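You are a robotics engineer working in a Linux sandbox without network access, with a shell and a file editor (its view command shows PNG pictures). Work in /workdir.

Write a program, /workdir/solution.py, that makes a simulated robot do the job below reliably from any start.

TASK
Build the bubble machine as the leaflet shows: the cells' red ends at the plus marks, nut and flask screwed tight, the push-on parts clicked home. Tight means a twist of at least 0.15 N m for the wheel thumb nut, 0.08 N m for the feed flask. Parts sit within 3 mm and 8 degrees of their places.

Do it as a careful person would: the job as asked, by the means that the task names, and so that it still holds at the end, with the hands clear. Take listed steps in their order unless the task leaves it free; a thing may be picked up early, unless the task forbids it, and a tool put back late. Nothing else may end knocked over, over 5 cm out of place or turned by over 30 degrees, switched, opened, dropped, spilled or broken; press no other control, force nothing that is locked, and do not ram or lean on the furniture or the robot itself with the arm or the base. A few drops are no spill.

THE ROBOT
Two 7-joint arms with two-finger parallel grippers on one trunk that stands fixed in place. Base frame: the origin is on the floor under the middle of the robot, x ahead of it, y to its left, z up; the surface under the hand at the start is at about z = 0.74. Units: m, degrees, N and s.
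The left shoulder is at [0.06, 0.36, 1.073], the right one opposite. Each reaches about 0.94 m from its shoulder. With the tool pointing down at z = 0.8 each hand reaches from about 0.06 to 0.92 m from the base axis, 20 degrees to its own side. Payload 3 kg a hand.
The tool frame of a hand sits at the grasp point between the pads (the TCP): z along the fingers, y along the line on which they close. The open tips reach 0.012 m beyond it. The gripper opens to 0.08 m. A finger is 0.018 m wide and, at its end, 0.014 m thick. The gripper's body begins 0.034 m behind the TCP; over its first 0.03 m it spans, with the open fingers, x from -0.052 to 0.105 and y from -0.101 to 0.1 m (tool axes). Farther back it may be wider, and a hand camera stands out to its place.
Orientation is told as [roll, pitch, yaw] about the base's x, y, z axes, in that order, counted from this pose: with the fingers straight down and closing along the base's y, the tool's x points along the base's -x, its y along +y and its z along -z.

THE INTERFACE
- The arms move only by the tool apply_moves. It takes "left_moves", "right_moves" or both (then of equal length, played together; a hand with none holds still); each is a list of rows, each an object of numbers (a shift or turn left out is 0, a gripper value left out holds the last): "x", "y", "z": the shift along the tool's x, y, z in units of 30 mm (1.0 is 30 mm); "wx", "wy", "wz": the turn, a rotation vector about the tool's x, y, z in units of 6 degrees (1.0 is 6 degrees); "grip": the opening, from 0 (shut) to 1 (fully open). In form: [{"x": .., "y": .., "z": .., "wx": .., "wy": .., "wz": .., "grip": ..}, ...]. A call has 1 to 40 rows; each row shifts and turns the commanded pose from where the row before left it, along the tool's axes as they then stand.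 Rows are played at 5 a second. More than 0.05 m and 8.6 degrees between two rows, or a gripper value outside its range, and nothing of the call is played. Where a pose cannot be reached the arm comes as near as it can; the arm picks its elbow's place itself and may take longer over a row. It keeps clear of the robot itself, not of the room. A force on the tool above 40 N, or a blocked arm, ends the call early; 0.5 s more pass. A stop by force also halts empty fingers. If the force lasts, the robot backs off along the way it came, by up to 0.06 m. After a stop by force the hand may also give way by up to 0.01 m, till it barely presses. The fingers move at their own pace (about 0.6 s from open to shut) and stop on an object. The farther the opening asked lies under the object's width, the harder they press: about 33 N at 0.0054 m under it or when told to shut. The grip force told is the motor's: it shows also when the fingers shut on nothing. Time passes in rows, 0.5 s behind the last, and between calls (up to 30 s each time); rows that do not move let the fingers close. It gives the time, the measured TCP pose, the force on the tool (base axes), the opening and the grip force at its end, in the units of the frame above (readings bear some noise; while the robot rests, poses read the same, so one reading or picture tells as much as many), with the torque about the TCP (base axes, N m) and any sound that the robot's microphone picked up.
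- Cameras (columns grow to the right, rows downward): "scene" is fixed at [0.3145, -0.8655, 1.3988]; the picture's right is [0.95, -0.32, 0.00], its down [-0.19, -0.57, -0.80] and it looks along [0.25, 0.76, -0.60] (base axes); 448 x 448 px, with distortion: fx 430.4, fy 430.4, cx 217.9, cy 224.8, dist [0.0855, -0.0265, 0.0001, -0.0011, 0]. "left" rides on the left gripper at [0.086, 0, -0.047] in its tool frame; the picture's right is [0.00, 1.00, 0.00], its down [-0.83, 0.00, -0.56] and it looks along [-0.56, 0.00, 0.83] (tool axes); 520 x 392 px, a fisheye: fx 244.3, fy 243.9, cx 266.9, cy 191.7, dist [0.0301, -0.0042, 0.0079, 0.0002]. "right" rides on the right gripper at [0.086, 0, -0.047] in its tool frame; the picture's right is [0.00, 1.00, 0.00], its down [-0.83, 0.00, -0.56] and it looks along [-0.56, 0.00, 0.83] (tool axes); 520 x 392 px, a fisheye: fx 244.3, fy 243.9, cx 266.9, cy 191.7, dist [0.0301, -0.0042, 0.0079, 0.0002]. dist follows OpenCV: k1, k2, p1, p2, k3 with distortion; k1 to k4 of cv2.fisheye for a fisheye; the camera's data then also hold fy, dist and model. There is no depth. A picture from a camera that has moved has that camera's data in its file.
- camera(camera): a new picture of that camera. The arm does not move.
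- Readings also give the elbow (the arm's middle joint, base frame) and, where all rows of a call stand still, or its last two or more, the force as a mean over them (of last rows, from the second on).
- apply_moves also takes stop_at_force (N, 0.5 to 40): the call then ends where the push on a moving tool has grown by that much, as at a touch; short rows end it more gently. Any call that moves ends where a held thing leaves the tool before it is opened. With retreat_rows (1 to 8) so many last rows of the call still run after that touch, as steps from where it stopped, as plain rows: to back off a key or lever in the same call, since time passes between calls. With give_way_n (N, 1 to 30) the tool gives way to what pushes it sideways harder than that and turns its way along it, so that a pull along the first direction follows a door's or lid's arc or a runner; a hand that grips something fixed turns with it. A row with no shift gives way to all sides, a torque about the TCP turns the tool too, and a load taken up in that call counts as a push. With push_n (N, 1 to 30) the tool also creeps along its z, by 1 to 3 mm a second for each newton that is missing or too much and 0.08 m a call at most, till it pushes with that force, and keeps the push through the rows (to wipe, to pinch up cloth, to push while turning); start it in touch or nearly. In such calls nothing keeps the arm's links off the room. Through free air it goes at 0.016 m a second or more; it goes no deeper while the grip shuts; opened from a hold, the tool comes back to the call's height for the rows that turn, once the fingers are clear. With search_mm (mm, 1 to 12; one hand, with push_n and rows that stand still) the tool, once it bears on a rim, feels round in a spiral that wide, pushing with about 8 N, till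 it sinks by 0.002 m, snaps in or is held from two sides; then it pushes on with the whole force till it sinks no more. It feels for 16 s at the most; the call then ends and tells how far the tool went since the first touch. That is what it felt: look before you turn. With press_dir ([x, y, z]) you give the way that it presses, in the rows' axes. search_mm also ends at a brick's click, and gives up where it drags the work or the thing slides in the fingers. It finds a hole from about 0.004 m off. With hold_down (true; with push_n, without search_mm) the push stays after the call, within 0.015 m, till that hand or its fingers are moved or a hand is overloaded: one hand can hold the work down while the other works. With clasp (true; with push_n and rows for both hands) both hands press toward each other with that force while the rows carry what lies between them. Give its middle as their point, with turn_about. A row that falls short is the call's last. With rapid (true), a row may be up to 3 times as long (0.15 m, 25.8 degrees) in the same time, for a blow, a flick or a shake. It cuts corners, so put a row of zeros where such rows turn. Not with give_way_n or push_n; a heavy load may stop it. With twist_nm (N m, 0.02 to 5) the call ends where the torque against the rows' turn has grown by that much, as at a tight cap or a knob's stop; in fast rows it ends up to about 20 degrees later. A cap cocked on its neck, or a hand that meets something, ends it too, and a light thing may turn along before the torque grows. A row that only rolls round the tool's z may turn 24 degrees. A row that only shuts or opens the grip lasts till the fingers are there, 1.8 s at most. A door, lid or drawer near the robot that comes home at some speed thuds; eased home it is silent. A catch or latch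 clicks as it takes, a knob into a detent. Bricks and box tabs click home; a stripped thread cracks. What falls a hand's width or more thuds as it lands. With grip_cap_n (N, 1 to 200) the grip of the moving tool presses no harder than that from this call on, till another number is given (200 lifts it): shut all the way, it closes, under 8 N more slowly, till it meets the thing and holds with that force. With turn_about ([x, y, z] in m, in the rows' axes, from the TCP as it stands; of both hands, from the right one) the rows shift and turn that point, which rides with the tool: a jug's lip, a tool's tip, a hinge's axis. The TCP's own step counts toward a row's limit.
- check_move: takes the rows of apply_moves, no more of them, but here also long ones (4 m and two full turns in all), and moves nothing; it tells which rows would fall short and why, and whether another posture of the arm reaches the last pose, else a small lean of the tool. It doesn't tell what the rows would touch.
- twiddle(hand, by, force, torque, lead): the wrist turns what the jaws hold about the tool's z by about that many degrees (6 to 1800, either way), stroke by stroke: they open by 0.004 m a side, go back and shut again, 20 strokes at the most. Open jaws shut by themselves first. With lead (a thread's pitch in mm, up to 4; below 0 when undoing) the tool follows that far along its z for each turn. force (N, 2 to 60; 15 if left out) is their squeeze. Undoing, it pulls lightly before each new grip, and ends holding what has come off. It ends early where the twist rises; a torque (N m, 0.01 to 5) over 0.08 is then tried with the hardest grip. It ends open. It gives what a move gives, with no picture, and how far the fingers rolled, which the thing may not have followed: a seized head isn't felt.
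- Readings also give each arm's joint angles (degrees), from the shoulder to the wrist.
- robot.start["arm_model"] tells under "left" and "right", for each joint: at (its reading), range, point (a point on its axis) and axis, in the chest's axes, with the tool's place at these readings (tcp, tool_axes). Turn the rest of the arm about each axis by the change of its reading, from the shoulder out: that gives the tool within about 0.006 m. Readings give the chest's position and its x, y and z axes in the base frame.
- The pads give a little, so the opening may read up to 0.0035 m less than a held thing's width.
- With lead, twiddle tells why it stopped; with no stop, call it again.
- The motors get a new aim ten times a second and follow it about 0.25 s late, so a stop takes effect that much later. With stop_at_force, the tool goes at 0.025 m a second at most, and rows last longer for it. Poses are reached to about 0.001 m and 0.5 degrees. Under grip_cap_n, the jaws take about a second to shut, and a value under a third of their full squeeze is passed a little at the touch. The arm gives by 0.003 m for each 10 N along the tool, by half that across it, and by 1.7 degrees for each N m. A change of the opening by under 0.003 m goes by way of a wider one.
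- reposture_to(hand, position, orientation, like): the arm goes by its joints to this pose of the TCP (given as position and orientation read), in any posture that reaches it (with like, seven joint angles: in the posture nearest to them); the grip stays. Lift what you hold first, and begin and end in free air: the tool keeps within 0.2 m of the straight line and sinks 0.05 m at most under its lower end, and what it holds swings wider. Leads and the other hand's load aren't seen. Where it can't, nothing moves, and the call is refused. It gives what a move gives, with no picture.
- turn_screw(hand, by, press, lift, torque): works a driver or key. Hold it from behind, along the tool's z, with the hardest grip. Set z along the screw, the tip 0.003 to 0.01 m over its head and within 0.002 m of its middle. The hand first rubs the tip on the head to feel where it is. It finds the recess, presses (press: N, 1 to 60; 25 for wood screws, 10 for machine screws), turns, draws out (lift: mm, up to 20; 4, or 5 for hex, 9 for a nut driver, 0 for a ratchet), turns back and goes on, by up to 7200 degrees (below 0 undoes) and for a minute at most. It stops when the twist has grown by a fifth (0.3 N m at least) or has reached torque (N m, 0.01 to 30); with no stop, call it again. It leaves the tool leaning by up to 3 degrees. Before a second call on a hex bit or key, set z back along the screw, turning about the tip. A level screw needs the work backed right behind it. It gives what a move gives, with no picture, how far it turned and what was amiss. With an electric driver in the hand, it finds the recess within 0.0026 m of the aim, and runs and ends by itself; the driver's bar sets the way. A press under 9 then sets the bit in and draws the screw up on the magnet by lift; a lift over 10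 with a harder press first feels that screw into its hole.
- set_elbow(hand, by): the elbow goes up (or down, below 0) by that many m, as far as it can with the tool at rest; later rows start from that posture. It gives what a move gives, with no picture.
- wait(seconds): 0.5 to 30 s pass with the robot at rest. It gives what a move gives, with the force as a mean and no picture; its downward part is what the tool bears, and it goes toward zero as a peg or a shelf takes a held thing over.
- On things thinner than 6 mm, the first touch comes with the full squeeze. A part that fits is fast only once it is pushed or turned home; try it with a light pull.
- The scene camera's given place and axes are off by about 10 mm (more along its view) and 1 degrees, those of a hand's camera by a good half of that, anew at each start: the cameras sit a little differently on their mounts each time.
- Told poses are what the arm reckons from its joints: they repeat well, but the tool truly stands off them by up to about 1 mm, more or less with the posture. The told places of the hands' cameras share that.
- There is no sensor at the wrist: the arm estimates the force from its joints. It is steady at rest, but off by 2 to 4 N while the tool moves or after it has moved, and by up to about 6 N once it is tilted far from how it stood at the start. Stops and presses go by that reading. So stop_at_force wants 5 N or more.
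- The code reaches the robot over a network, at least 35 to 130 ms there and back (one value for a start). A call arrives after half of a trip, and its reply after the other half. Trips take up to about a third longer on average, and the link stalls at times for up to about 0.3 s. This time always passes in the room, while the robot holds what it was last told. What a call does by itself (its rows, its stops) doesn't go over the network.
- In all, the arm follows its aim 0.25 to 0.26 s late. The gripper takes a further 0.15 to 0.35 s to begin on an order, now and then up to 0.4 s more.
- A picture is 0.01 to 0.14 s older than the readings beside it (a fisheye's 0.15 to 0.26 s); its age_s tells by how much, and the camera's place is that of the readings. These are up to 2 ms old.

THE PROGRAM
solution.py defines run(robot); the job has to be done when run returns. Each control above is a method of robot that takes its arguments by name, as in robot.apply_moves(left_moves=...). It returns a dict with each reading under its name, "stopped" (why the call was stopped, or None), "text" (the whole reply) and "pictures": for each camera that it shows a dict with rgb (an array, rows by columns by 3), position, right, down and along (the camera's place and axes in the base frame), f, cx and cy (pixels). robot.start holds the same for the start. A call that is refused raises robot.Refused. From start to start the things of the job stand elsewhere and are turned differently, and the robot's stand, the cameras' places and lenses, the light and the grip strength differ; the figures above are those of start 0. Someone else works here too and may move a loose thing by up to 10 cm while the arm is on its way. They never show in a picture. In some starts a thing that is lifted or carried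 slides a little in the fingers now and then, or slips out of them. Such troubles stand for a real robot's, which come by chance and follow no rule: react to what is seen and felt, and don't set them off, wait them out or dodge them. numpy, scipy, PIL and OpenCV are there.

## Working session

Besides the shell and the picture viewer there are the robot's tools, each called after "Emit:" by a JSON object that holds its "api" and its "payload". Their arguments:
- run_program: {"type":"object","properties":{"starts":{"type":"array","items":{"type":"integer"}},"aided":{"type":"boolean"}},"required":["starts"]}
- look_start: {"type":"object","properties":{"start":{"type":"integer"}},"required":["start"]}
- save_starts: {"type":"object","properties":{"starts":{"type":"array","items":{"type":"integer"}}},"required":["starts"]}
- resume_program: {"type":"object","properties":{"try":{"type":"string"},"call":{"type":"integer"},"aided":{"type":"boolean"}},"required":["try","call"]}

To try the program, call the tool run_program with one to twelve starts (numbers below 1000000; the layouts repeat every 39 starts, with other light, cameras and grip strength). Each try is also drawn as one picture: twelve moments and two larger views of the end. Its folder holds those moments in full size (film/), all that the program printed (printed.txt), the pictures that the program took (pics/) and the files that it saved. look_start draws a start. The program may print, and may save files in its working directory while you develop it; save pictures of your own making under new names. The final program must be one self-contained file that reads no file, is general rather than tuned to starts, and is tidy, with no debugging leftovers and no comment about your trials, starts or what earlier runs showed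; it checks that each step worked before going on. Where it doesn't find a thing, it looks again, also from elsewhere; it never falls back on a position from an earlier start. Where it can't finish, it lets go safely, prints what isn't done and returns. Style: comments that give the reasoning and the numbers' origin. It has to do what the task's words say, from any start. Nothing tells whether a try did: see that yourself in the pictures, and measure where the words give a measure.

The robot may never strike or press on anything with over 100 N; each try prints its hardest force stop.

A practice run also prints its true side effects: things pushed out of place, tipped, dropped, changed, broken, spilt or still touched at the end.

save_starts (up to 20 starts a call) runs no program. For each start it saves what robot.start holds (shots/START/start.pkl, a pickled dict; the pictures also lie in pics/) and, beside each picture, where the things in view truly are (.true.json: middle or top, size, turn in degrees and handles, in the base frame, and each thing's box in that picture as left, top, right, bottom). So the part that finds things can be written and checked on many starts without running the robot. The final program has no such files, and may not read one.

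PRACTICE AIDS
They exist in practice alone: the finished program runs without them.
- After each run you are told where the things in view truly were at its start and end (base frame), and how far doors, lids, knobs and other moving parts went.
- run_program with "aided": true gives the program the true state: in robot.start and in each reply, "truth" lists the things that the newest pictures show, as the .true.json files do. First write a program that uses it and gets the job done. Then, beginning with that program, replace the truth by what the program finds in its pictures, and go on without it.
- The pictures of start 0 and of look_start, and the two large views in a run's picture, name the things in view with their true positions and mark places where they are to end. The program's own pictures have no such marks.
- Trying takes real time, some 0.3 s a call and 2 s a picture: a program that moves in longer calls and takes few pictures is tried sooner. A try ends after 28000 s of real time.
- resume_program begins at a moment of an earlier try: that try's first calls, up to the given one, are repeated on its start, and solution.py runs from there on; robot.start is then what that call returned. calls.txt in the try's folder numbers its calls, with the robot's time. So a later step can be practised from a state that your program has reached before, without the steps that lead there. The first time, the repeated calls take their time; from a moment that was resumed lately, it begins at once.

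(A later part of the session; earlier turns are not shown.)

```bash
cd /workdir; cat src/50_bench*
```

```text
# ---------------------------------------------------------------- what lies on the table

# In the order in which they are looked for: plain white, grey and black things are told apart by what is left over.
KIT = ["hub", "cover", "rack", "stand", "duct", "dish", "nut", "gearbox", "wick", "flask", "fan", *["wand"] * 6,
       "cell", "cell", "arm", "knob", "motor"]
FIXTURES = ("rack", "stand")        # parts may lie on them; they stay where they are
# The merits of finds: true ones reach 0.7 to 0.9 and look-alikes about 0.4. A doubtful one gets a closer look.
SURE, DOUBTFUL = 0.55, 0.4


def best_find(finds, least):
    """The best of some (merit, place) that is over a least merit, else a place of None. A clear one ends the search."""
    best = least, None
    for find in finds:
        best = max(best, find, key=lambda entry: entry[0])
        if best[0] > 0.75:
            break
    return best


class Thing:
    """One thing on the bench."""

    def __init__(self, kind):
        self.kind, self.shape = kind, SHAPES[kind]
        self.pose = None            # in the room; None while it is held or not found
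        self.last_seen = None       # the point to look at when it has gone missing
        self.parent = None          # once it is mounted: what it sits on,
        self.seat = None            # its pose on that,
        self.number = None          # and which of its step's seats that is

    def __str__(self):
        return f"the {KINDS[self.kind].name if self.kind in KINDS else self.kind}"

    @property
    def middle(self):
        return self.last_seen if self.pose is None else carry(self.pose, self.shape.middle)

    @property
    def levels(self):
        """The heights over the table at which its paint shows best; the label covers most of the flask's side."""
        tall = self.shape.high[2] > 24.5 * MM and self.kind != "cell"
        return (55 * MM, 20 * MM) if self.kind == "flask" else (20 * MM,) if tall else (5 * MM,)

    @property
    def loose(self):
        """Whether it is a part of the kit that isn't mounted yet."""
        return self.kind in KINDS and self.kind not in FIXTURES and self.parent is None

    def lose(self, near=None):
        """Gives up its place, so that it is looked for there or near some other point."""
        self.last_seen = self.middle if near is None else near
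        self.pose = self.parent = None


class Bench:
    """The things on the table and where they were last seen."""

    def __init__(self):
        self.base, self.leaflet = Thing("base"), Thing("leaflet")
        self.parts = [Thing(kind) for kind in KIT]
        self.top = np.zeros((0, 3))         # points of the table top,
        self.inside = np.zeros(0)           # and how far each is from its edges
        self.failures = []                  # the tool's poses at which something went wrong

    def things(self, without=()):
        """The things whose places are known."""
        return [t for t in (self.base, self.leaflet, *self.parts) if t.pose is not None and t not in without]

    def bodies(self, without=()):
        return [(thing.shape, thing.pose) for thing in self.things(without)]

    def cloud(self, without=()):
        """Points all over the known things, and one on the floor so that there is always a nearest."""
        return np.vstack([np.zeros(3), *(carry(pose, shape.skin) for shape, pose in self.bodies(without))])

    def open_step(self):
        """The first step that isn't done: the sort of part, what it goes on and the free seats there, by number."""
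        for kind, on, seats in mounting_plan():
            done = [part.number for part in self.parts if part.kind == kind and part.parent]
            if len(done) < len(seats):
                return kind, self.named(on), {n: seat for n, seat in enumerate(seats) if n not in done}
        return None

    def named(self, kind):
        return next(thing for thing in (self.base, *self.parts) if thing.kind == kind)

    def strays(self):
        """The loose parts that lie on the machine."""
        def over_plate(part):
            return (abs(carry(inverse(self.base.pose) @ part.pose, part.shape.skin)[:, :2])
                    < SHAPES["plate"].high[:2] - 2 * MM).all(axis=1).any()

        return [part for part in self.things() if part.loose and over_plate(part)]

    def machine(self, upto):
        """Stand-ins for the parts of all steps up to that of one kind, as they are to sit on the base."""
        ghosts, poses = [], {"base": self.base.pose}
        for kind, on, seats in mounting_plan():
            for seat in seats:
                ghost = Thing(kind)
                ghost.parent, ghost.pose = self.base, poses[on] @ seat
                poses[kind] = ghost.pose
                ghosts.append(ghost)
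            if kind == upto:
                return ghosts

    def place(self, thing, pose):
        """Notes a new pose for a thing and all that is mounted on it."""
        thing.pose = pose
        if thing.parent:
            thing.seat = inverse(thing.parent.pose) @ pose
        for part in self.parts:
            if part.parent is thing:
                self.place(part, pose @ part.seat)

    def chart_top(self, views):
        """Notes where there is table to set things on: all that looks like it, with the things on it filled in."""
        chart = Chart(views, 0)
        top = cv2.morphologyEx((chart.layer("table") > 0.5).astype(np.uint8), cv2.MORPH_CLOSE, np.ones((21, 21)))
        inside = cv2.distanceTransform(top, cv2.DIST_L2, 3)[::3, ::3] * chart.STEP
        self.top, self.inside = chart.points[::3, ::3][inside > 0.05], inside[inside > 0.05]

    def measure(self, thing, views, poses, span, may_lean=False):
        """The best (merit, pose) for a loose thing near some poses; the merit joins its outline and its edges."""
        shape, others = thing.shape, self.bodies([thing])
        score, pose = match(views, shape, poses, span, others)
        if score < 0.25:
            return 0.0, pose
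        # The hub's pins hardly show in its outline.
        pose, agreed = max((fit(views, shape, pose @ upright(0, 0, 0, yaw), FLAT, others)
                            for yaw in range(0, 60 if thing.kind == "hub" else 1, 10)),
                           key=lambda found: thing.kind == "hub" and evidence(views, shape, found[0], others))
        if len(views) > 1 and (may_lean or lean_of(pose) > 0.01 or thing.kind == "flask"):
            # It may lie on the rack, lean on its edge or stand in the stand, which takes two views to tell.
            pose, agreed = fit(views, shape, pose, ALL_SIX, others, (5, 3, 2, 2, 2), doubt=(0.01, 0.2))
        return math.sqrt(score * agreed), settled(thing.kind, pose)

    def charts(self, views, *area):
        """A function that gives the chart at a height, drawing each only once."""
        hiding = self.bodies(self.parts)
        return functools.cache(lambda height: Chart(views, height, hiding, *area))

    def finds_on_table(self, thing, views, charts, ways):
        """The (merit, pose) of each likely place for a thing on the table, lying in any of some ways."""
        radius = thing.shape.radius
        # Parts may lie on fixtures, but no two parts share their room, nor two fixtures.
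        taken = self.cloud([t for t in self.things()
                            if t not in self.parts or (t.kind in FIXTURES) != (thing.kind in FIXTURES)])
        for level in thing.levels:
            spots = charts(level).spots(KINDS[thing.kind].paint, min(radius, 0.02 if level > 0.01 else 0.06), taken)
            # Nearer is the robot itself, and no hand reaches farther out.
            for spot in itertools.islice((spot for spot in spots if 0.15 < spot[0] < 1.05), 4):
                if near := best_views(views, spot, 3, self.bodies()):
                    poses = resting_poses(thing.kind, ways, *spot[:2])
                    merit, pose = self.measure(thing, near, poses, 0.012 + 0.3 * radius)
                    away = KDTree(taken).query(carry(pose, thing.shape.skin))[0]
                    if np.mean(away < 4 * MM) < 0.3:
                        yield merit * (0.75 if self.by_leaflet(spot) else 1), pose

    def by_leaflet(self, point):
        """Whether a point lies where the leaflet's print or its white margin may pass for a part."""
        if self.leaflet.pose is None:
            return point[0] > 0.95
        x, y, _ = carry(inverse(self.leaflet.pose), point)
        return y > -0.01 and abs(x) < self.leaflet.shape.high[0] + 0.05 + y

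    def finds_on_seats(self, thing, views, point, reach):
        """The same for a part that may have dropped into a seat of its own near a point."""
        kind, parent, seats = self.open_step() or (None, None, {})
        for pose in (parent.pose @ seat for seat in seats.values() if kind == thing.kind):
            if np.linalg.norm((carry(pose, thing.shape.middle) - point)[:2]) < reach:
                turns = [pose @ upright(0, 0, 0, yaw) for yaw in range(0, KINDS[kind].repeat % 180 or 1, 12)]
                yield self.measure(thing, views, turns, 2 * MM, may_lean=True)

    def finds_on_top(self, thing, views, point):
        """The same for a thing that may have fallen on others near a point."""
        traces = Traces(views, thing.shape, self.bodies([thing]))
        for spot in itertools.islice(traces.spots(point), 2):
            if len(near := best_views(views, spot, 4, self.bodies([thing]))) > 1:
                yield from (self.measure(thing, near, [pose], 3 * MM) for pose in traces.poses(spot, 4))

    def search(self, views):
        """Looks all over the views for all the things as they are laid out. Doubtful finds are only noted."""
        charts = self.charts(views)
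        for count in (1, None):
            for thing in self.parts:
                if thing.pose is None:
                    ways = KINDS[thing.kind].rests[:count]
                    merit, thing.pose = best_find(self.finds_on_table(thing, views, charts, ways), DOUBTFUL)
                    note("  search", thing.kind, merit, *(() if thing.pose is None else (thing.middle / MM, lean_of(thing.pose))))  # dev
                    if thing.pose is not None and (merit < SURE or count is None):
                        thing.lose()

    def locate(self, thing, views, near, tried):
        """The likeliest point for a missing thing, within 0.3 m of one or anywhere, but for those tried; or None."""
        area = () if near is None else (near[:2], 0.3)
        finds = self.finds_on_table(thing, views, self.charts(views, *area), KINDS[thing.kind].rests)
        if near is not None:
            finds = itertools.chain(finds, self.finds_on_seats(thing, views, near, 0.1),
                                    self.finds_on_top(thing, views, near))
        spots = ((merit, carry(pose, thing.shape.middle)) for merit, pose in finds)
        merit, spot = best_find(((merit, spot) for merit, spot in spots
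                                 if all(np.linalg.norm(spot - old) > 0.015 for old in tried)), 0.25)
        note("  locate", thing.kind, merit, *(() if spot is None else (spot / MM,)))  # dev
        return spot

    def identify(self, thing, views, spot):
        """Works out from close views how a thing lies at a spot: on the table, in a seat or on other things."""
        others, kind = self.bodies([thing]), thing.kind
        starts = [[way] for pose in Traces(views, thing.shape, others).poses(spot, 4)
                  for way in (pose, end_over_end(kind, pose))]
        if spot[2] < TABLE_Z + thing.shape.radius + 0.01:
            starts += [resting_poses(kind, [way], *spot[:2]) for way in KINDS[kind].rests]
        finds = [*(self.measure(thing, views, poses, 8 * MM, may_lean=True) for poses in starts),
                 *self.finds_on_seats(thing, views, spot, 0.025)]
        # Many parts have the same outline either way up, and then their inner edges decide.
        turned_over = end_over_end(kind, max(finds, key=lambda find: find[0])[1])
        finds.append(self.measure(thing, views, [turned_over], 2 * MM, may_lean=True))
        dev_finds(self, thing, views, spot, finds)  # dev
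        thing.pose = max((pose for merit, pose in finds if merit > SURE), default=None,
                         key=lambda pose: evidence(views, thing.shape, pose, others))

    def measure_neighbours(self, thing, views):
        """Measures the loose things round one that has been found again, since it may have pushed them."""
        for other in self.things([thing]):
            if other.loose and np.linalg.norm(other.middle - thing.middle) < 0.06 + other.shape.radius:
                about = frame(other.middle)
                turns = [about @ upright(0, 0, 0, yaw) @ inverse(about) @ other.pose for yaw in range(-36, 37, 12)]
                merit, pose = self.measure(other, views, turns, 0.015, may_lean=other in self.strays())
                note("  neighbour", other.kind, merit, misfit(other.kind, pose, other.pose))  # dev
                if merit > SURE:
                    other.pose = pose

    def notice(self, view, load=()):
        """Gives up the places of loose things where a view shows bare table, and returns those things."""
        gone = []
        for thing in self.things():
            if thing in self.parts and thing.parent is None and np.linalg.norm(thing.middle - view.eye) < 0.35:
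                score = match([view], thing.shape, [thing.pose], 3 * MM, [*self.bodies([thing]), *load])[0]
                if score < -0.25:
                    note("  gone", thing.kind, score)  # dev
                    thing.lose()
                    gone.append(thing)
        return gone

    def measure_base(self, view, load=()):
        """Measures the base anew and returns whether it is still about there.

        The arm's own error of up to a mm changes with its posture, so the base is let rise and lean a little: that
        puts its sockets where this posture will find them.
        """
        flat = upright(*self.base.pose[:2, 3], TABLE_Z, yaw_of(self.base.pose))
        pose, agreed = fit([view], self.base.shape, flat, ALL_SIX, [*self.bodies([self.base]), *load], (8, 5, 3, 2, 2),
                           doubt=((5 * MM, 5 * MM, MM), (0.002, 0.002, 0.05)))
        note("  base", agreed, twist_of(inverse(self.base.pose) @ pose) / MM)  # dev
        if agreed > 0.45:
            self.place(self.base, pose)
        return agreed > 0.45

    def measure_mounted(self, part, view, load=()):
        """Measures where a part that others go on sits within the play of its seat; the hub turns freely."""
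        wands = [wand for wand in self.parts if wand.kind == "wand" and wand.parent is part]
        shape = wheel_shape(tuple(sorted(wand.number for wand in wands))) if wands else part.shape
        others, found = [*self.bodies([part, *wands]), *load], []
        for yaw in (0, -7, 7, -14, 14, -21, 21, -28, 28) if part.kind == "hub" else (0,):
            pose, agreed = fit([view], shape, part.pose @ upright(0, 0, 0, yaw), FLAT, others, (4, 2, 2, 2, 2),
                               doubt=(MM, 0.1))
            found.append((evidence([view], shape, pose, others), agreed, pose))
        _, agreed, pose = max(found, key=lambda entry: entry[0])
        note("  parent", part.kind, _, agreed, twist_of(inverse(part.pose) @ pose) / MM, yaw_of(inverse(self.base.pose) @ pose))  # dev
        if agreed > 0.4:
            self.place(part, pose)

    def sits_right(self, part, views):
        """Whether views show a mounted part down on its seat: to 2.5 mm and 6 degrees, inside the task's limits."""
        pose, agreed = fit(views, part.shape, part.pose, ALL_SIX, self.bodies([part]), (8, 5, 3, 2, 2),
                           doubt=((MM, MM, 5 * MM), (0.02, 0.02, 0.1)))
        off, turned = misfit(part.kind, pose, part.pose)
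        note("  seated", part.kind, agreed, off, turned)  # dev
        return agreed > 0.45 and off[2] < 2.5 and turned < 6
```

```bash
cd /workdir; cat src/70_fitter*
```

```text
# ---------------------------------------------------------------- getting about and looking

# A round of lookouts over one half of the table, as far as a hand reaches: x, |y| and the wrist's turn. They lie 0.3 m
# apart, which is about what one view shows clearly.
TOUR = ((0.35, 0.15, 100), (0.35, 0.5, -30), (0.6, 0.58, 100), (0.85, 0.4, -30), (0.85, 0.1, 100), (0.6, 0.3, -30))


class Scout:
    """The robot at its bench, as far as it travels and looks for things."""

    def __init__(self, robot):
        readings = dict(robot.start)
        self.robot, self.bench = robot, Bench()
        self.hands = [Hand(robot, side, readings) for side in ("right", "left")]

    def route(self, hand, goal):
        """A line of poses from straight over the hand to straight over a goal that clears all things by 20 mm.

        A part is carried as low as that allows, so that it can't fall far. An empty hand stays over the tallest loose
        part, wherever that may have been put.
        """
        line, points = [hand.aim, *hand.path([hand.aim, goal], 0.015, 6, ease=False)], self.bench.cloud()
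        if hand.aim[:3, 2] @ goal[:3, 2] < 0.85:        # from one tilt to quite another it passes upright
            half = line[len(line) // 2]
            half = tool_pose(half[:3, 3], split_turn(half[:3, :3])[0])
            line = [hand.aim, *hand.path([hand.aim, half, goal], 0.015, 6, ease=False)]
        tree, ends = KDTree(points), [hand.aim[2, 3], goal[2, 3]]

        def at(pose, height):
            return hand.within_reach(raised(pose, height - pose[2, 3]), 5 * MM)

        def clear(pose):
            # room() looks no farther than the fingertips, so it is asked 25 mm lower as well.
            rooms = [room(pose, points), room(raised(pose, -25 * MM), points) + 15, over_table(pose, FULL_OPENING)]
            if hand.part:
                skin = carry(pose @ hand.hold, hand.part.shape.skin[::3])
                rooms += [tree.query(skin)[0].min() / MM, (skin[:, 2].min() - TABLE_Z) / MM]
            return min(rooms) > 20

        heights = np.linspace(*np.maximum(ends, TABLE_Z + 0.12), len(line))
        if hand.part:
            heights = np.r_[ends[0], np.full(len(line) - 2, min(ends)), ends[1]]
        for i, pose in enumerate(line):
            while heights[i] < 1.1 and not clear(at(pose, heights[i])):
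                heights[i] += 0.01
        # It goes up once and down once, by ramps of 45 degrees that begin a step early.
        heights = np.minimum(np.maximum.accumulate(heights), np.maximum.accumulate(heights[::-1])[::-1])
        along = np.arange(len(line)) * np.linalg.norm((goal - hand.aim)[:2, 3]) / len(line)
        heights = (heights - np.maximum(abs(along - along[:, None]) - 0.02, 0)).max(axis=1)
        return [at(pose, height) for pose, height in zip(line, heights)]

    def travel(self, hand, goal, opening=None):
        """Takes a hand to a pose. Among the things it comes down slowly, feeling for one that was put in its way."""
        # A posture that has gone far awry is put right beforehand, and any other once the arm keeps falling short.
        for limit in (math.inf if hand.part else 100, 60, 0):
            if hand.awry() > limit:
                hand.untangle()
            line = self.route(hand, goal)
            low = goal[2, 3] < min(TABLE_Z + 0.17, line[-1][2, 3] - 5 * MM)
            legs = [line[0], line] if low else [line[0], line, goal]
            reply = hand.move(*legs, pace=STEADY if hand.part else BRISK, opening=opening)
            if not reply["stopped"]:
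                hand.raise_elbow()
                if low and gap(hand.pose, line[-1])[0] < 4 * MM:
                    reply = hand.move(goal, pace=STEADY, stop_at_force=1.5 * TOUCH)
            if reply["stopped"]:
                raise Trouble(f"the {hand.side} hand was {reply['stopped']}")
            if gap(hand.pose, goal)[0] < 4 * MM:
                return
            note("  short", gap(hand.pose, goal)[0] / MM, extra(reply), hand.read("joint angles"))  # dev
        raise Trouble(f"the {hand.side} hand couldn't reach its goal")

    def rest(self, hand):
        if gap(hand.aim, hand.rest)[0] > 0.02:
            self.travel(hand, hand.rest)

    def go(self, hand, goal, opening=None):
        """Takes a hand to a pose, once the other is out of the way."""
        for other in self.hands:
            if other is not hand:
                self.rest(other)
        self.travel(hand, goal, opening)

    def look_at(self, point, height=0.25, wrist=0.0, pitch=0.0, hand=None):
        """A view of a point from a camera about so high over it, or from as near as the hand may go."""
        hand = hand or self.hands[int(point[1] > 0)]
        axes = tool_pose((0, 0, 0), hand.easy_yaw(np.array(point)) + SIDES[hand.side] * wrist, pitch)
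        # The clear part of the picture has its middle 25 degrees from the tool's z.
        sight = axes[:3, :3] @ turn("y", -25) @ UP
        eye = np.array([*point, TABLE_Z][:3]) + sight * height / sight[2]
        pose = shifted(axes, eye - carry(axes, CAMERA_MOUNT[:3, 3]))
        pose[0, 3] = max(pose[0, 3], 0.3)           # clear of the robot's trunk
        points = self.bench.cloud()
        while room(raised(hand.within_reach(pose), -30 * MM), points) < 30:
            pose = raised(pose, 0.02)
        self.go(hand, hand.within_reach(pose), FULL_OPENING)
        return hand.look()

    def survey(self):
        """Finds the base, calibrates both cameras on it, and finds the leaflet and the parts."""
        bench = self.bench
        views = [View(self.robot.start["pictures"][hand.side], hand.lens, hand.pose, hand.opening * MM)
                 for hand in self.hands]
        for point in ((0.62, -0.05), (0.5, -0.25), (0.5, 0.15), (0.8, -0.1)):
            views.append(self.look_at(point, 0.4, 0, hand=self.hands[0]))
            bench.base.pose = find_plate(views)
            if bench.base.pose is not None:
                break
        else:
            raise Trouble("the base wasn't found")
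        bench.leaflet.pose = find_leaflet(views, bench.base.pose)
        for hand in self.hands:
            views += self.calibrate_camera(hand)
            for x, y in ((0.15, 0.2), (0.15, 0.42), (-0.1, 0.42), (-0.1, 0.2)):
                views.append(self.look_at(bench.base.pose[:2, 3] + (x, SIDES[hand.side] * y), 0.27, 45, hand=hand))
        bench.leaflet.pose = find_leaflet(views, bench.base.pose)
        bench.chart_top(views)
        bench.search(views)
        for part in bench.parts:            # till it is found, a part is in the way unawares
            if part.pose is None:
                self.find(part, needed=part.loose)

    def calibrate_camera(self, hand):
        """Looks at the base from four sides to find how the camera sits on the hand, and returns the views."""
        base = self.bench.base
        for _ in range(3):
            views = [self.look_at(base.pose[:2, 3], height, wrist, pitch, hand)
                     for height, wrist, pitch in ((0.22, -65, 0), (0.2, 0, 15), (0.26, 45, -15), (0.22, 95, 0))]
            pose = find_plate(views[1:2])
            pose, _ = calibrate(views, SHAPES["plate"], base.pose if pose is None else pose, (16, 12, 8, 5, 3, 2))
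            pose, agreed = calibrate(views, base.shape, right_way_round(views, pose), (4, 3, 2, 2, 2))
            note("calibrated", hand.side, agreed, pose[:3, 3] / MM, yaw_of(pose), twist_of(hand.lens.error) / MM)  # dev
            if agreed > 0.6:
                base.pose = pose
                return views
            hand.lens.error = np.eye(4)
            pose = find_plate(views[-1:])
            base.pose = base.pose if pose is None else pose
        raise Trouble(f"the {hand.side} camera couldn't be calibrated")

    def find_base(self):
        """Finds the base again after it has been moved, with all that is mounted on it."""
        bench, base = self.bench, self.bench.base
        for wrist in (0, 80, -60):
            views = [self.look_at(base.middle[:2], 0.33, wrist + more) for more in (0, 40)]
            flat = upright(*base.pose[:2, 3], TABLE_Z, yaw_of(base.pose))
            pose = match(views, SHAPES["plate"], [flat @ upright(0, 0, 0, yaw) for yaw in range(-45, 46, 3)], 0.12)[1]
            before = base.pose
            bench.place(base, fit(views, SHAPES["plate"], pose, FLAT, reaches=(8, 5, 3, 2))[0])
            if bench.measure_base(views[-1]):
                base.last_seen = None
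                return
            bench.place(base, before)
        raise Trouble("the base wasn't found again")

    def look_round(self, point, wrists, height=0.25, pitch=0.0):
        """Views of a point from several sides, as far as a hand gets there; things that have gone are noticed."""
        views = []
        for wrist in wrists:
            try:
                views.append(self.look_at(point, height, wrist, pitch))
                self.bench.notice(views[-1])
            except Trouble as trouble:
                print(f"{trouble}; looking from elsewhere")
        return views

    def look_closely(self, point):
        """Views of a point from close by and all round."""
        return self.look_round(point, (-110, 0, 110), 0.13, -12)

    def find(self, part, needed):
        """Looks for a part round where it was last seen, and all over the table if it is needed now."""
        last, views, tried = part.last_seen, [], []
        rounds = [] if last is None else [(last, [(last[:2], wrists)]) for wrists in ((-50, 70), (10, -110, 120))]
        if needed:
            rounds += [(None, [((x, side * y), (wrist,)) for x, y, wrist in TOUR]) for side in (-1, 1)]
        for near, lookouts in rounds:
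            views += [view for point, wrists in lookouts for view in self.look_round(point, wrists)]
            spot = self.bench.locate(part, views, near, tried) if views else None
            if spot is not None and len(close := self.look_closely(spot)) > 1:
                self.bench.identify(part, close, spot)
                if part.pose is not None:
                    return self.bench.measure_neighbours(part, close)
                views, tried = views + close, tried + [spot]
        part.last_seen = None


# ---------------------------------------------------------------- the work

class Fitter(Scout):
    """The robot at its bench, as it takes parts and mounts them."""

    def check_hold(self, hand, view):
        """Measures how the held part lies in the fingers, and returns whether the view shows that clearly.

        A slide along the fingers looks much like a shift toward the camera, so it is believed only where it is large.
        """
        shape, others, held, axes = hand.part.shape, self.bench.bodies(), view.tool @ hand.hold, view.tool[:3, :3]
        pose, agreed = max((fit([view], shape, shifted(held, slide * MM * axes[:, 2]), ALL_SIX, others,
                                (5, 3, 2, 2, 2, 2), axes, ((2 * MM, 0.3 * MM, 3 * MM), (0.005, 0.05, 0.05)))
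                            for slide in (0, 3, 6)), key=lambda found: evidence([view], shape, found[0], others))
        slide = (carry(pose, shape.middle) - carry(held, shape.middle)) @ axes[:, 2]
        swing = math.degrees(twist_of(pose @ inverse(held))[3:] @ axes[:, 1])
        if abs(slide) < 1.2 * MM and abs(swing) < 1.5:
            pose, agreed = fit([view], shape, held, ALL_SIX, others, (5, 3, 2, 2), axes,
                               ((2 * MM, 0.3 * MM, 0.4 * MM), (0.005, 0.01, 0.05)))
        note("  hold", agreed, slide / MM, swing, twist_of(inverse(view.tool) @ pose @ inverse(hand.hold)) / MM, hand.opening)  # dev
        if agreed > 0.3:
            hand.hold = inverse(view.tool) @ pose
        return agreed > 0.3

    def take(self, errand):
        """Looks at a part from close by and grips it; or returns False, where things lie otherwise than planned."""
        hand, part, grasp, bench = errand.hand, errand.part, errand.grasp, self.bench
        planned = part.pose
        behind = max(0.045, 0.03 - carry(grasp.hold, part.shape.crease_points)[:, 2].min())
        self.go(hand, backed(errand.take.tool, behind), errand.take.opening)
        view = hand.look()
        merit, pose = bench.measure(part, [view], [planned], 0.012)
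        note("  hover", merit, misfit(part.kind, pose, planned))  # dev
        if merit < 0.45:            # from a slant or in the hand's shadow its paint may fail, and then its edges decide
            pose, agreed = fit([view], part.shape, planned, FLAT, bench.bodies([part]))
            note("  edges", agreed, misfit(part.kind, pose, planned))  # dev
            if agreed < 0.65:
                part.lose()
                raise Trouble(f"{part} isn't where it was")
        part.pose = pose
        off, turned = misfit(part.kind, pose, planned)
        if bench.notice(view) or np.linalg.norm(off) > min(5, errand.take.room) or turned > 8:
            return False
        alike = min(pose @ repeats(part.kind), key=lambda same: gap(same, planned)[1])
        tool = (alike if KINDS[part.kind].repeat else pose) @ inverse(planned) @ errand.take.tool
        part.lose()
        hand.move(backed(tool, behind - 0.01), pace=GENTLE)
        if hand.feel(tool)["stopped"] and gap(hand.pose, tool)[0] > 2.5 * MM:
            raise Trouble(f"the fingers met something on their way down to {part}")
        hand.play([hand.aim], 0.0, grip_cap_n=KINDS[part.kind].squeeze)
        note("  grip", hand.opening, hand.read("grasp_force"), twist_of(inverse(tool) @ hand.pose) / MM)  # dev
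        # The pads give by up to 3.5 mm, and foam by some more.
        if not max(1, grasp.width - 5) < hand.opening < grasp.width + 1.5:
            hand.play([hand.aim], errand.take.opening)
            raise Trouble(f"the fingers didn't close on {part}")
        # Closing fingers bring the part to their middle and square to their pads.
        hand.part, hand.width = part, hand.opening
        hand.hold = shifted(grasp.hold, (inverse(hand.pose) @ tool)[:3, 3] * (1, 0, 1))
        arm_drop(hand)  # dev
        return True

    def lift(self, hand):
        """Lifts the held part gently, out of the rack, the stand or a socket."""
        reply = hand.move(raised(hand.aim, 25 * MM), pace=2 * GENTLE)
        if reply["stopped"]:
            raise Trouble(f"the {hand.side} hand was {reply['stopped']}")

    def let_go(self, hand, opening):
        """Opens the fingers and draws them back."""
        hand.part = None
        hand.play([hand.aim], opening)
        hand.move(backed(hand.aim, 0.045), pace=STEADY)

    def set_down(self, errand):
        """Sets the held part down on the table, by feel."""
        hand, part = errand.hand, errand.part
        self.lift(hand)
        self.go(hand, raised(errand.end @ inverse(hand.hold), 0.03))
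        view = hand.look()
        self.bench.notice(view, hand.load)
        clear = self.check_hold(hand, view)
        hand.feel(raised(errand.end @ inverse(hand.hold), -5 * MM))
        height = (hand.pose @ hand.hold - errand.end)[2, 3]
        note("  set down", (hand.pose @ hand.hold - errand.end)[:3, 3] / MM)  # dev
        part.pose = errand.end
        if errand.grasp.released is not errand.grasp.rest or not clear or abs(height) > 2.5 * MM:
            part.lose()
        self.let_go(hand, errand.leave.opening)

    def line_up(self, hand, parent, seat):
        """Brings the held part over its seat and measures both there."""
        bench, over = self.bench, (KINDS[hand.part.kind].depth + 14) * MM
        self.lift(hand)
        self.go(hand, raised(parent.pose @ seat @ inverse(hand.hold), over))
        view = hand.look()
        if not bench.measure_base(view, hand.load):
            bench.base.last_seen = bench.base.middle
            raise Trouble("the base isn't where it was")
        if not self.check_hold(hand, view):
            raise Trouble(f"{hand.part} has turned in the fingers")
        if parent is not bench.base:
            bench.measure_mounted(parent, view, hand.load)

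    def slide_home(self, hand, goal):
        """Lowers the held part into its seat and returns whether it went home; a screwed one only meets its thread."""
        kind = KINDS[hand.part.kind]

        def home():
            return (hand.pose - goal)[2, 3] / MM < (kind.depth - 4 if kind.torque else 2.5)

        def clicked(reply):
            note("   ", (hand.pose - goal)[:3, 3] / MM, hand.read("force"), extra(reply)[:110])  # dev
            return kind.snaps and ("snap" in reply["text"] or "click" in reply["text"])

        if hand.aim[2, 3] > goal[2, 3] + (kind.depth + 8) * MM:
            hand.move(raised(goal, (kind.depth + 8) * MM), raised(goal, (kind.depth + 4) * MM), pace=GENTLE)
        # Most snaps take under 14 N, and 8 N is the least push that stands clear of the force reading's wander.
        force = 14 if kind.snaps else 8
        done = clicked(hand.feel(raised(goal, -3 * MM)))
        # It may only have grazed the rim, so it is pushed straight on first: feeling round can drag the machine.
        if not done and (kind.snaps or not home()):
            done = clicked(hand.press(force))
        if not done and not home():
            done = clicked(hand.press(force, search_mm=3))
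        if kind.snaps and not done:
            done = clicked(hand.press(25))
        return done or home()

    def screw_tight(self, hand, goal):
        """Turns the held nut or flask down its thread. One that binds before half the way is undone and held again."""
        part, kind, rolled = hand.part, KINDS[hand.part.kind], 0
        to_go = 360 * (hand.pose - goal)[2, 3] / MM / kind.lead
        to_go *= dev_undo(part)  # dev
        hand.part = None            # the thread holds it from here on
        for _ in range(5):
            reply = hand.call("twiddle", hand=hand.side, by=1800, lead=kind.lead, torque=kind.torque)
            hand.aim, rolled = hand.pose, rolled + reply["fingers rolled"]
            note("  twiddle", to_go, (hand.pose - goal)[:3, 3] / MM, hand.read("force"), hand.opening, extra(reply), hub_truth(hand))  # dev
            if reply["stopped"]:
                break
        if "torque asked" in str(reply["stopped"]) and rolled > to_go / 2:
            return True
        for _ in range(5):
            reply = hand.call("twiddle", hand=hand.side, by=-1800, lead=-kind.lead, torque=2 * kind.torque)
            hand.aim = hand.pose
            note("  undo", (hand.pose - goal)[:3, 3] / MM, hand.read("force"), hand.opening, extra(reply))  # dev
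            if hand.opening < kind.width + 1.5:
                hand.part = part
                self.lift(hand)
                hand.unwind()
                return False
        raise Trouble(f"{part} turns neither tight nor loose")

    def mount(self, errand):
        """Puts the held part on its seat, lets go and checks by a picture that it sits there."""
        hand, part, bench = errand.hand, errand.part, self.bench
        kind, (_, parent, _) = KINDS[part.kind], bench.open_step()
        seat = inverse(parent.pose) @ errand.end
        # One that has dropped into its seat may have caught there, so it isn't pulled out but only pushed home.
        off, turned = misfit(part.kind, hand.pose @ hand.hold, errand.end)
        in_seat = math.hypot(*off[:2]) < 2 and off[2] < kind.depth - 4 and turned < 6
        if in_seat:
            seat = min(seat @ repeats(part.kind), key=lambda same: gap(parent.pose @ same, hand.pose @ hand.hold)[1])
        for attempt in range(3):
            if attempt or not in_seat:
                self.line_up(hand, parent, seat)
            goal = parent.pose @ seat @ inverse(hand.hold)
            if self.slide_home(hand, goal) and (not kind.torque or self.screw_tight(hand, goal)):
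                break
        else:
            raise Trouble(f"{part} wouldn't go home")
        part.parent, part.number = parent, errand.number
        bench.place(part, parent.pose @ seat)
        self.let_go(hand, errand.leave.opening)
        if kind.torque:
            hand.unwind()
        view = hand.look()
        bench.measure_base(view)
        if parent is not bench.base:
            bench.measure_mounted(parent, view)
        if not bench.sits_right(part, [view]):
            self.inspect(part)

    def inspect(self, part):
        """Looks at a mounted part from three sides. If it isn't on its seat, it counts as loose again."""
        views = self.look_closely(part.middle)
        if views and not self.bench.sits_right(part, views):
            print(f"{part} doesn't sit right")
            note("UNMOUNT", part.kind)  # dev
            part.lose()

    def straighten_wheel(self):
        """Turns the free hub by a wand's socket till two of its pins lie along the base, as the leaflet shows."""
        bench, hub = self.bench, self.bench.named("hub")
        # The pads keep outside the nut's flange, which covers the inner third of the sockets.
        grasps = [Grasp(inverse(tool_pose((10 * MM, 0, 14 * MM), yaw)), KINDS["wand"].width) for yaw in (0, 180)]
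        for _ in range(3):
            view = self.look_at(hub.middle, 0.155)
            if bench.measure_base(view):
                bench.measure_mounted(hub, view)
            # The strokes that screw the nut on turn the hub back the other way, by about 3 degrees in all.
            turned = wrap(yaw_of(inverse(bench.base.pose) @ hub.pose) + 3, 60)
            note("wheel", turned, hub_truth(self.hands[0]))  # dev
            if abs(turned) < 1.5:
                return
            planners = [Planner(self.hands, bench, part) for part in bench.parts if part.kind == "wand"]
            stop, hand = min(((planner.best_stop(hand, planner.part.pose, grasp, LEAVING), hand)
                              for planner, hand, grasp in itertools.product(planners, self.hands, grasps)),
                             key=lambda option: option[0].cost)
            if stop.cost == math.inf:
                raise Trouble("no hand reaches the wheel")
            self.go(hand, backed(stop.tool, 0.03), stop.opening)
            if not hand.feel(stop.tool)["stopped"]:
                hand.play([hand.aim], 0.0, grip_cap_n=12)
                arc = [hub.pose @ upright(0, 0, 0, -share * turned) for share in np.linspace(0, 1, 5)[1:]]
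                hand.move(*(pose @ inverse(hub.pose) @ stop.tool for pose in arc), pace=MM, stop_at_force=TOUCH)
                note("  turned", extra(hand.readings), hand.read("force"), hand.opening)  # dev
                bench.place(hub, arc[-1])
            self.let_go(hand, stop.opening)

    def recover(self, errand):
        """After trouble: sets down a part that is still held, and lifts the hand clear."""
        hand = errand.hand
        for _ in range(2):
            try:
                hand.call("wait", seconds=1.0)
                hand.aim = hand.pose
                if hand.part:
                    aside = Planner(self.hands, self.bench, hand.part).set_down(hand, errand.grasp, errand.take)
                    if aside.leave.cost < math.inf:
                        return self.set_down(aside)
                break
            except Trouble as trouble:
                print(trouble)
                note("TROUBLE 2", trouble)  # dev
        self.free(hand)

    def free(self, hand):
        """Lifts a hand clear. What is still between its fingers is first set down on whatever is below."""
        hand.aim = hand.pose
        if hand.opening > 1 and hand.read("grasp_force") > 5:
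            if hand.part:
                hand.part.lose(hand.pose[:3, 3])
            hand.part = None
            hand.feel(raised(hand.aim, TABLE_Z + FINGERTIPS * MM - hand.aim[2, 3]))
            hand.play([hand.aim], hand.opening + LEAVING[1])
        hand.move(backed(hand.aim, 0.045), pace=STEADY)

    def carry_out(self, errand):
        """Runs an errand, and puts things in order again if it goes wrong."""
        note(errand.part.kind, "RELAY" if errand.number is None else "mount", errand.hand.side, errand.take.cost, errand.leave.cost, errand.take.opening, errand.leave.opening, errand.take.tool[:3, 3] / MM, errand.leave.tool[:3, 3] / MM, 180 - lean_of(errand.take.tool), 180 - lean_of(errand.leave.tool), errand.grasp.width, lean_of(errand.grasp.released), lean_of(errand.grasp.rest))  # dev
        stop = errand.take
        try:
            if self.take(errand):
                stop = errand.leave
                (self.set_down if errand.number is None else self.mount)(errand)
        except Trouble as trouble:
            print(f"{trouble}; trying again")
            self.bench.failures.append(stop.tool)
            note("TROUBLE", trouble)  # dev
            self.recover(errand)

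    def choose_errand(self, kind, parent, seats, foresee):
        """The next errand of a step. Parts that lie on the machine go first, then those that it would grow over."""
        bench = self.bench
        seats = {number: parent.pose @ seat for number, seat in seats.items()}
        for part in bench.strays() + (in_shadow(self.hands, bench) if foresee else []):
            errand = next_errand(self.hands, bench, [part], seats if part.kind == kind else None)
            if errand:
                return errand
        return next_errand(self.hands, bench, [part for part in bench.parts if part.kind == kind and part.loose], seats)

    def build(self):
        """Works through the leaflet's steps. Each part gets a few tries to spare for detours and mishaps."""
        bench, tries = self.bench, collections.Counter()
        while step := bench.open_step():
            kind, _, seats = step
            tries[kind, len(seats)] += 1
            if tries[kind, len(seats)] > 12:
                if dev_skip(bench, step): continue  # dev
                raise Trouble(f"{bench.named(kind)} couldn't be mounted")
            try:
                if bench.base.last_seen is not None:
                    self.find_base()
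                for part in bench.parts:
                    if part.pose is None:
                        self.find(part, needed=part.kind == kind)
                if kind == "nut":
                    self.straighten_wheel()
                # Gearbox and hub are where the machine grows higher and wider than the hand's body passes.
                errand = self.choose_errand(*step, foresee=kind in ("gearbox", "hub") and tries[kind, 1] < 6)
                if errand is None:
                    # What can't be taken as it is thought to lie gets another look.
                    tries[kind, len(seats)] += 3
                    note("NO ERRAND", kind)  # dev
                    for part in bench.things():
                        if part.kind == kind and part.loose:
                            part.lose()
                else:
                    self.carry_out(errand)
            except (Trouble, self.robot.Refused) as trouble:
                print(f"{trouble}; trying again")
                note("TROUBLE 3", trouble)  # dev
                for hand in self.hands:
                    self.free(hand)
        dev_end(self)  # dev

    def leave(self):
        """Takes both hands out of the way, empty."""
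        for hand in self.hands:
            with contextlib.suppress(Trouble, self.robot.Refused):
                self.free(hand)
                self.rest(hand)


def run(robot):
    robot = Recorder(robot)  # dev
    fitter = Fitter(robot)
    try:
        fitter.survey()
        fitter.build()
    except (Trouble, robot.Refused) as trouble:
        print(f"Stopped: {trouble}")
    finally:
        fitter.leave()
    undone = [KINDS[part.kind].name for part in fitter.bench.parts if part.loose]
    print(f"Not mounted: {', '.join(undone)}." if undone else "The bubble machine is built.")
```

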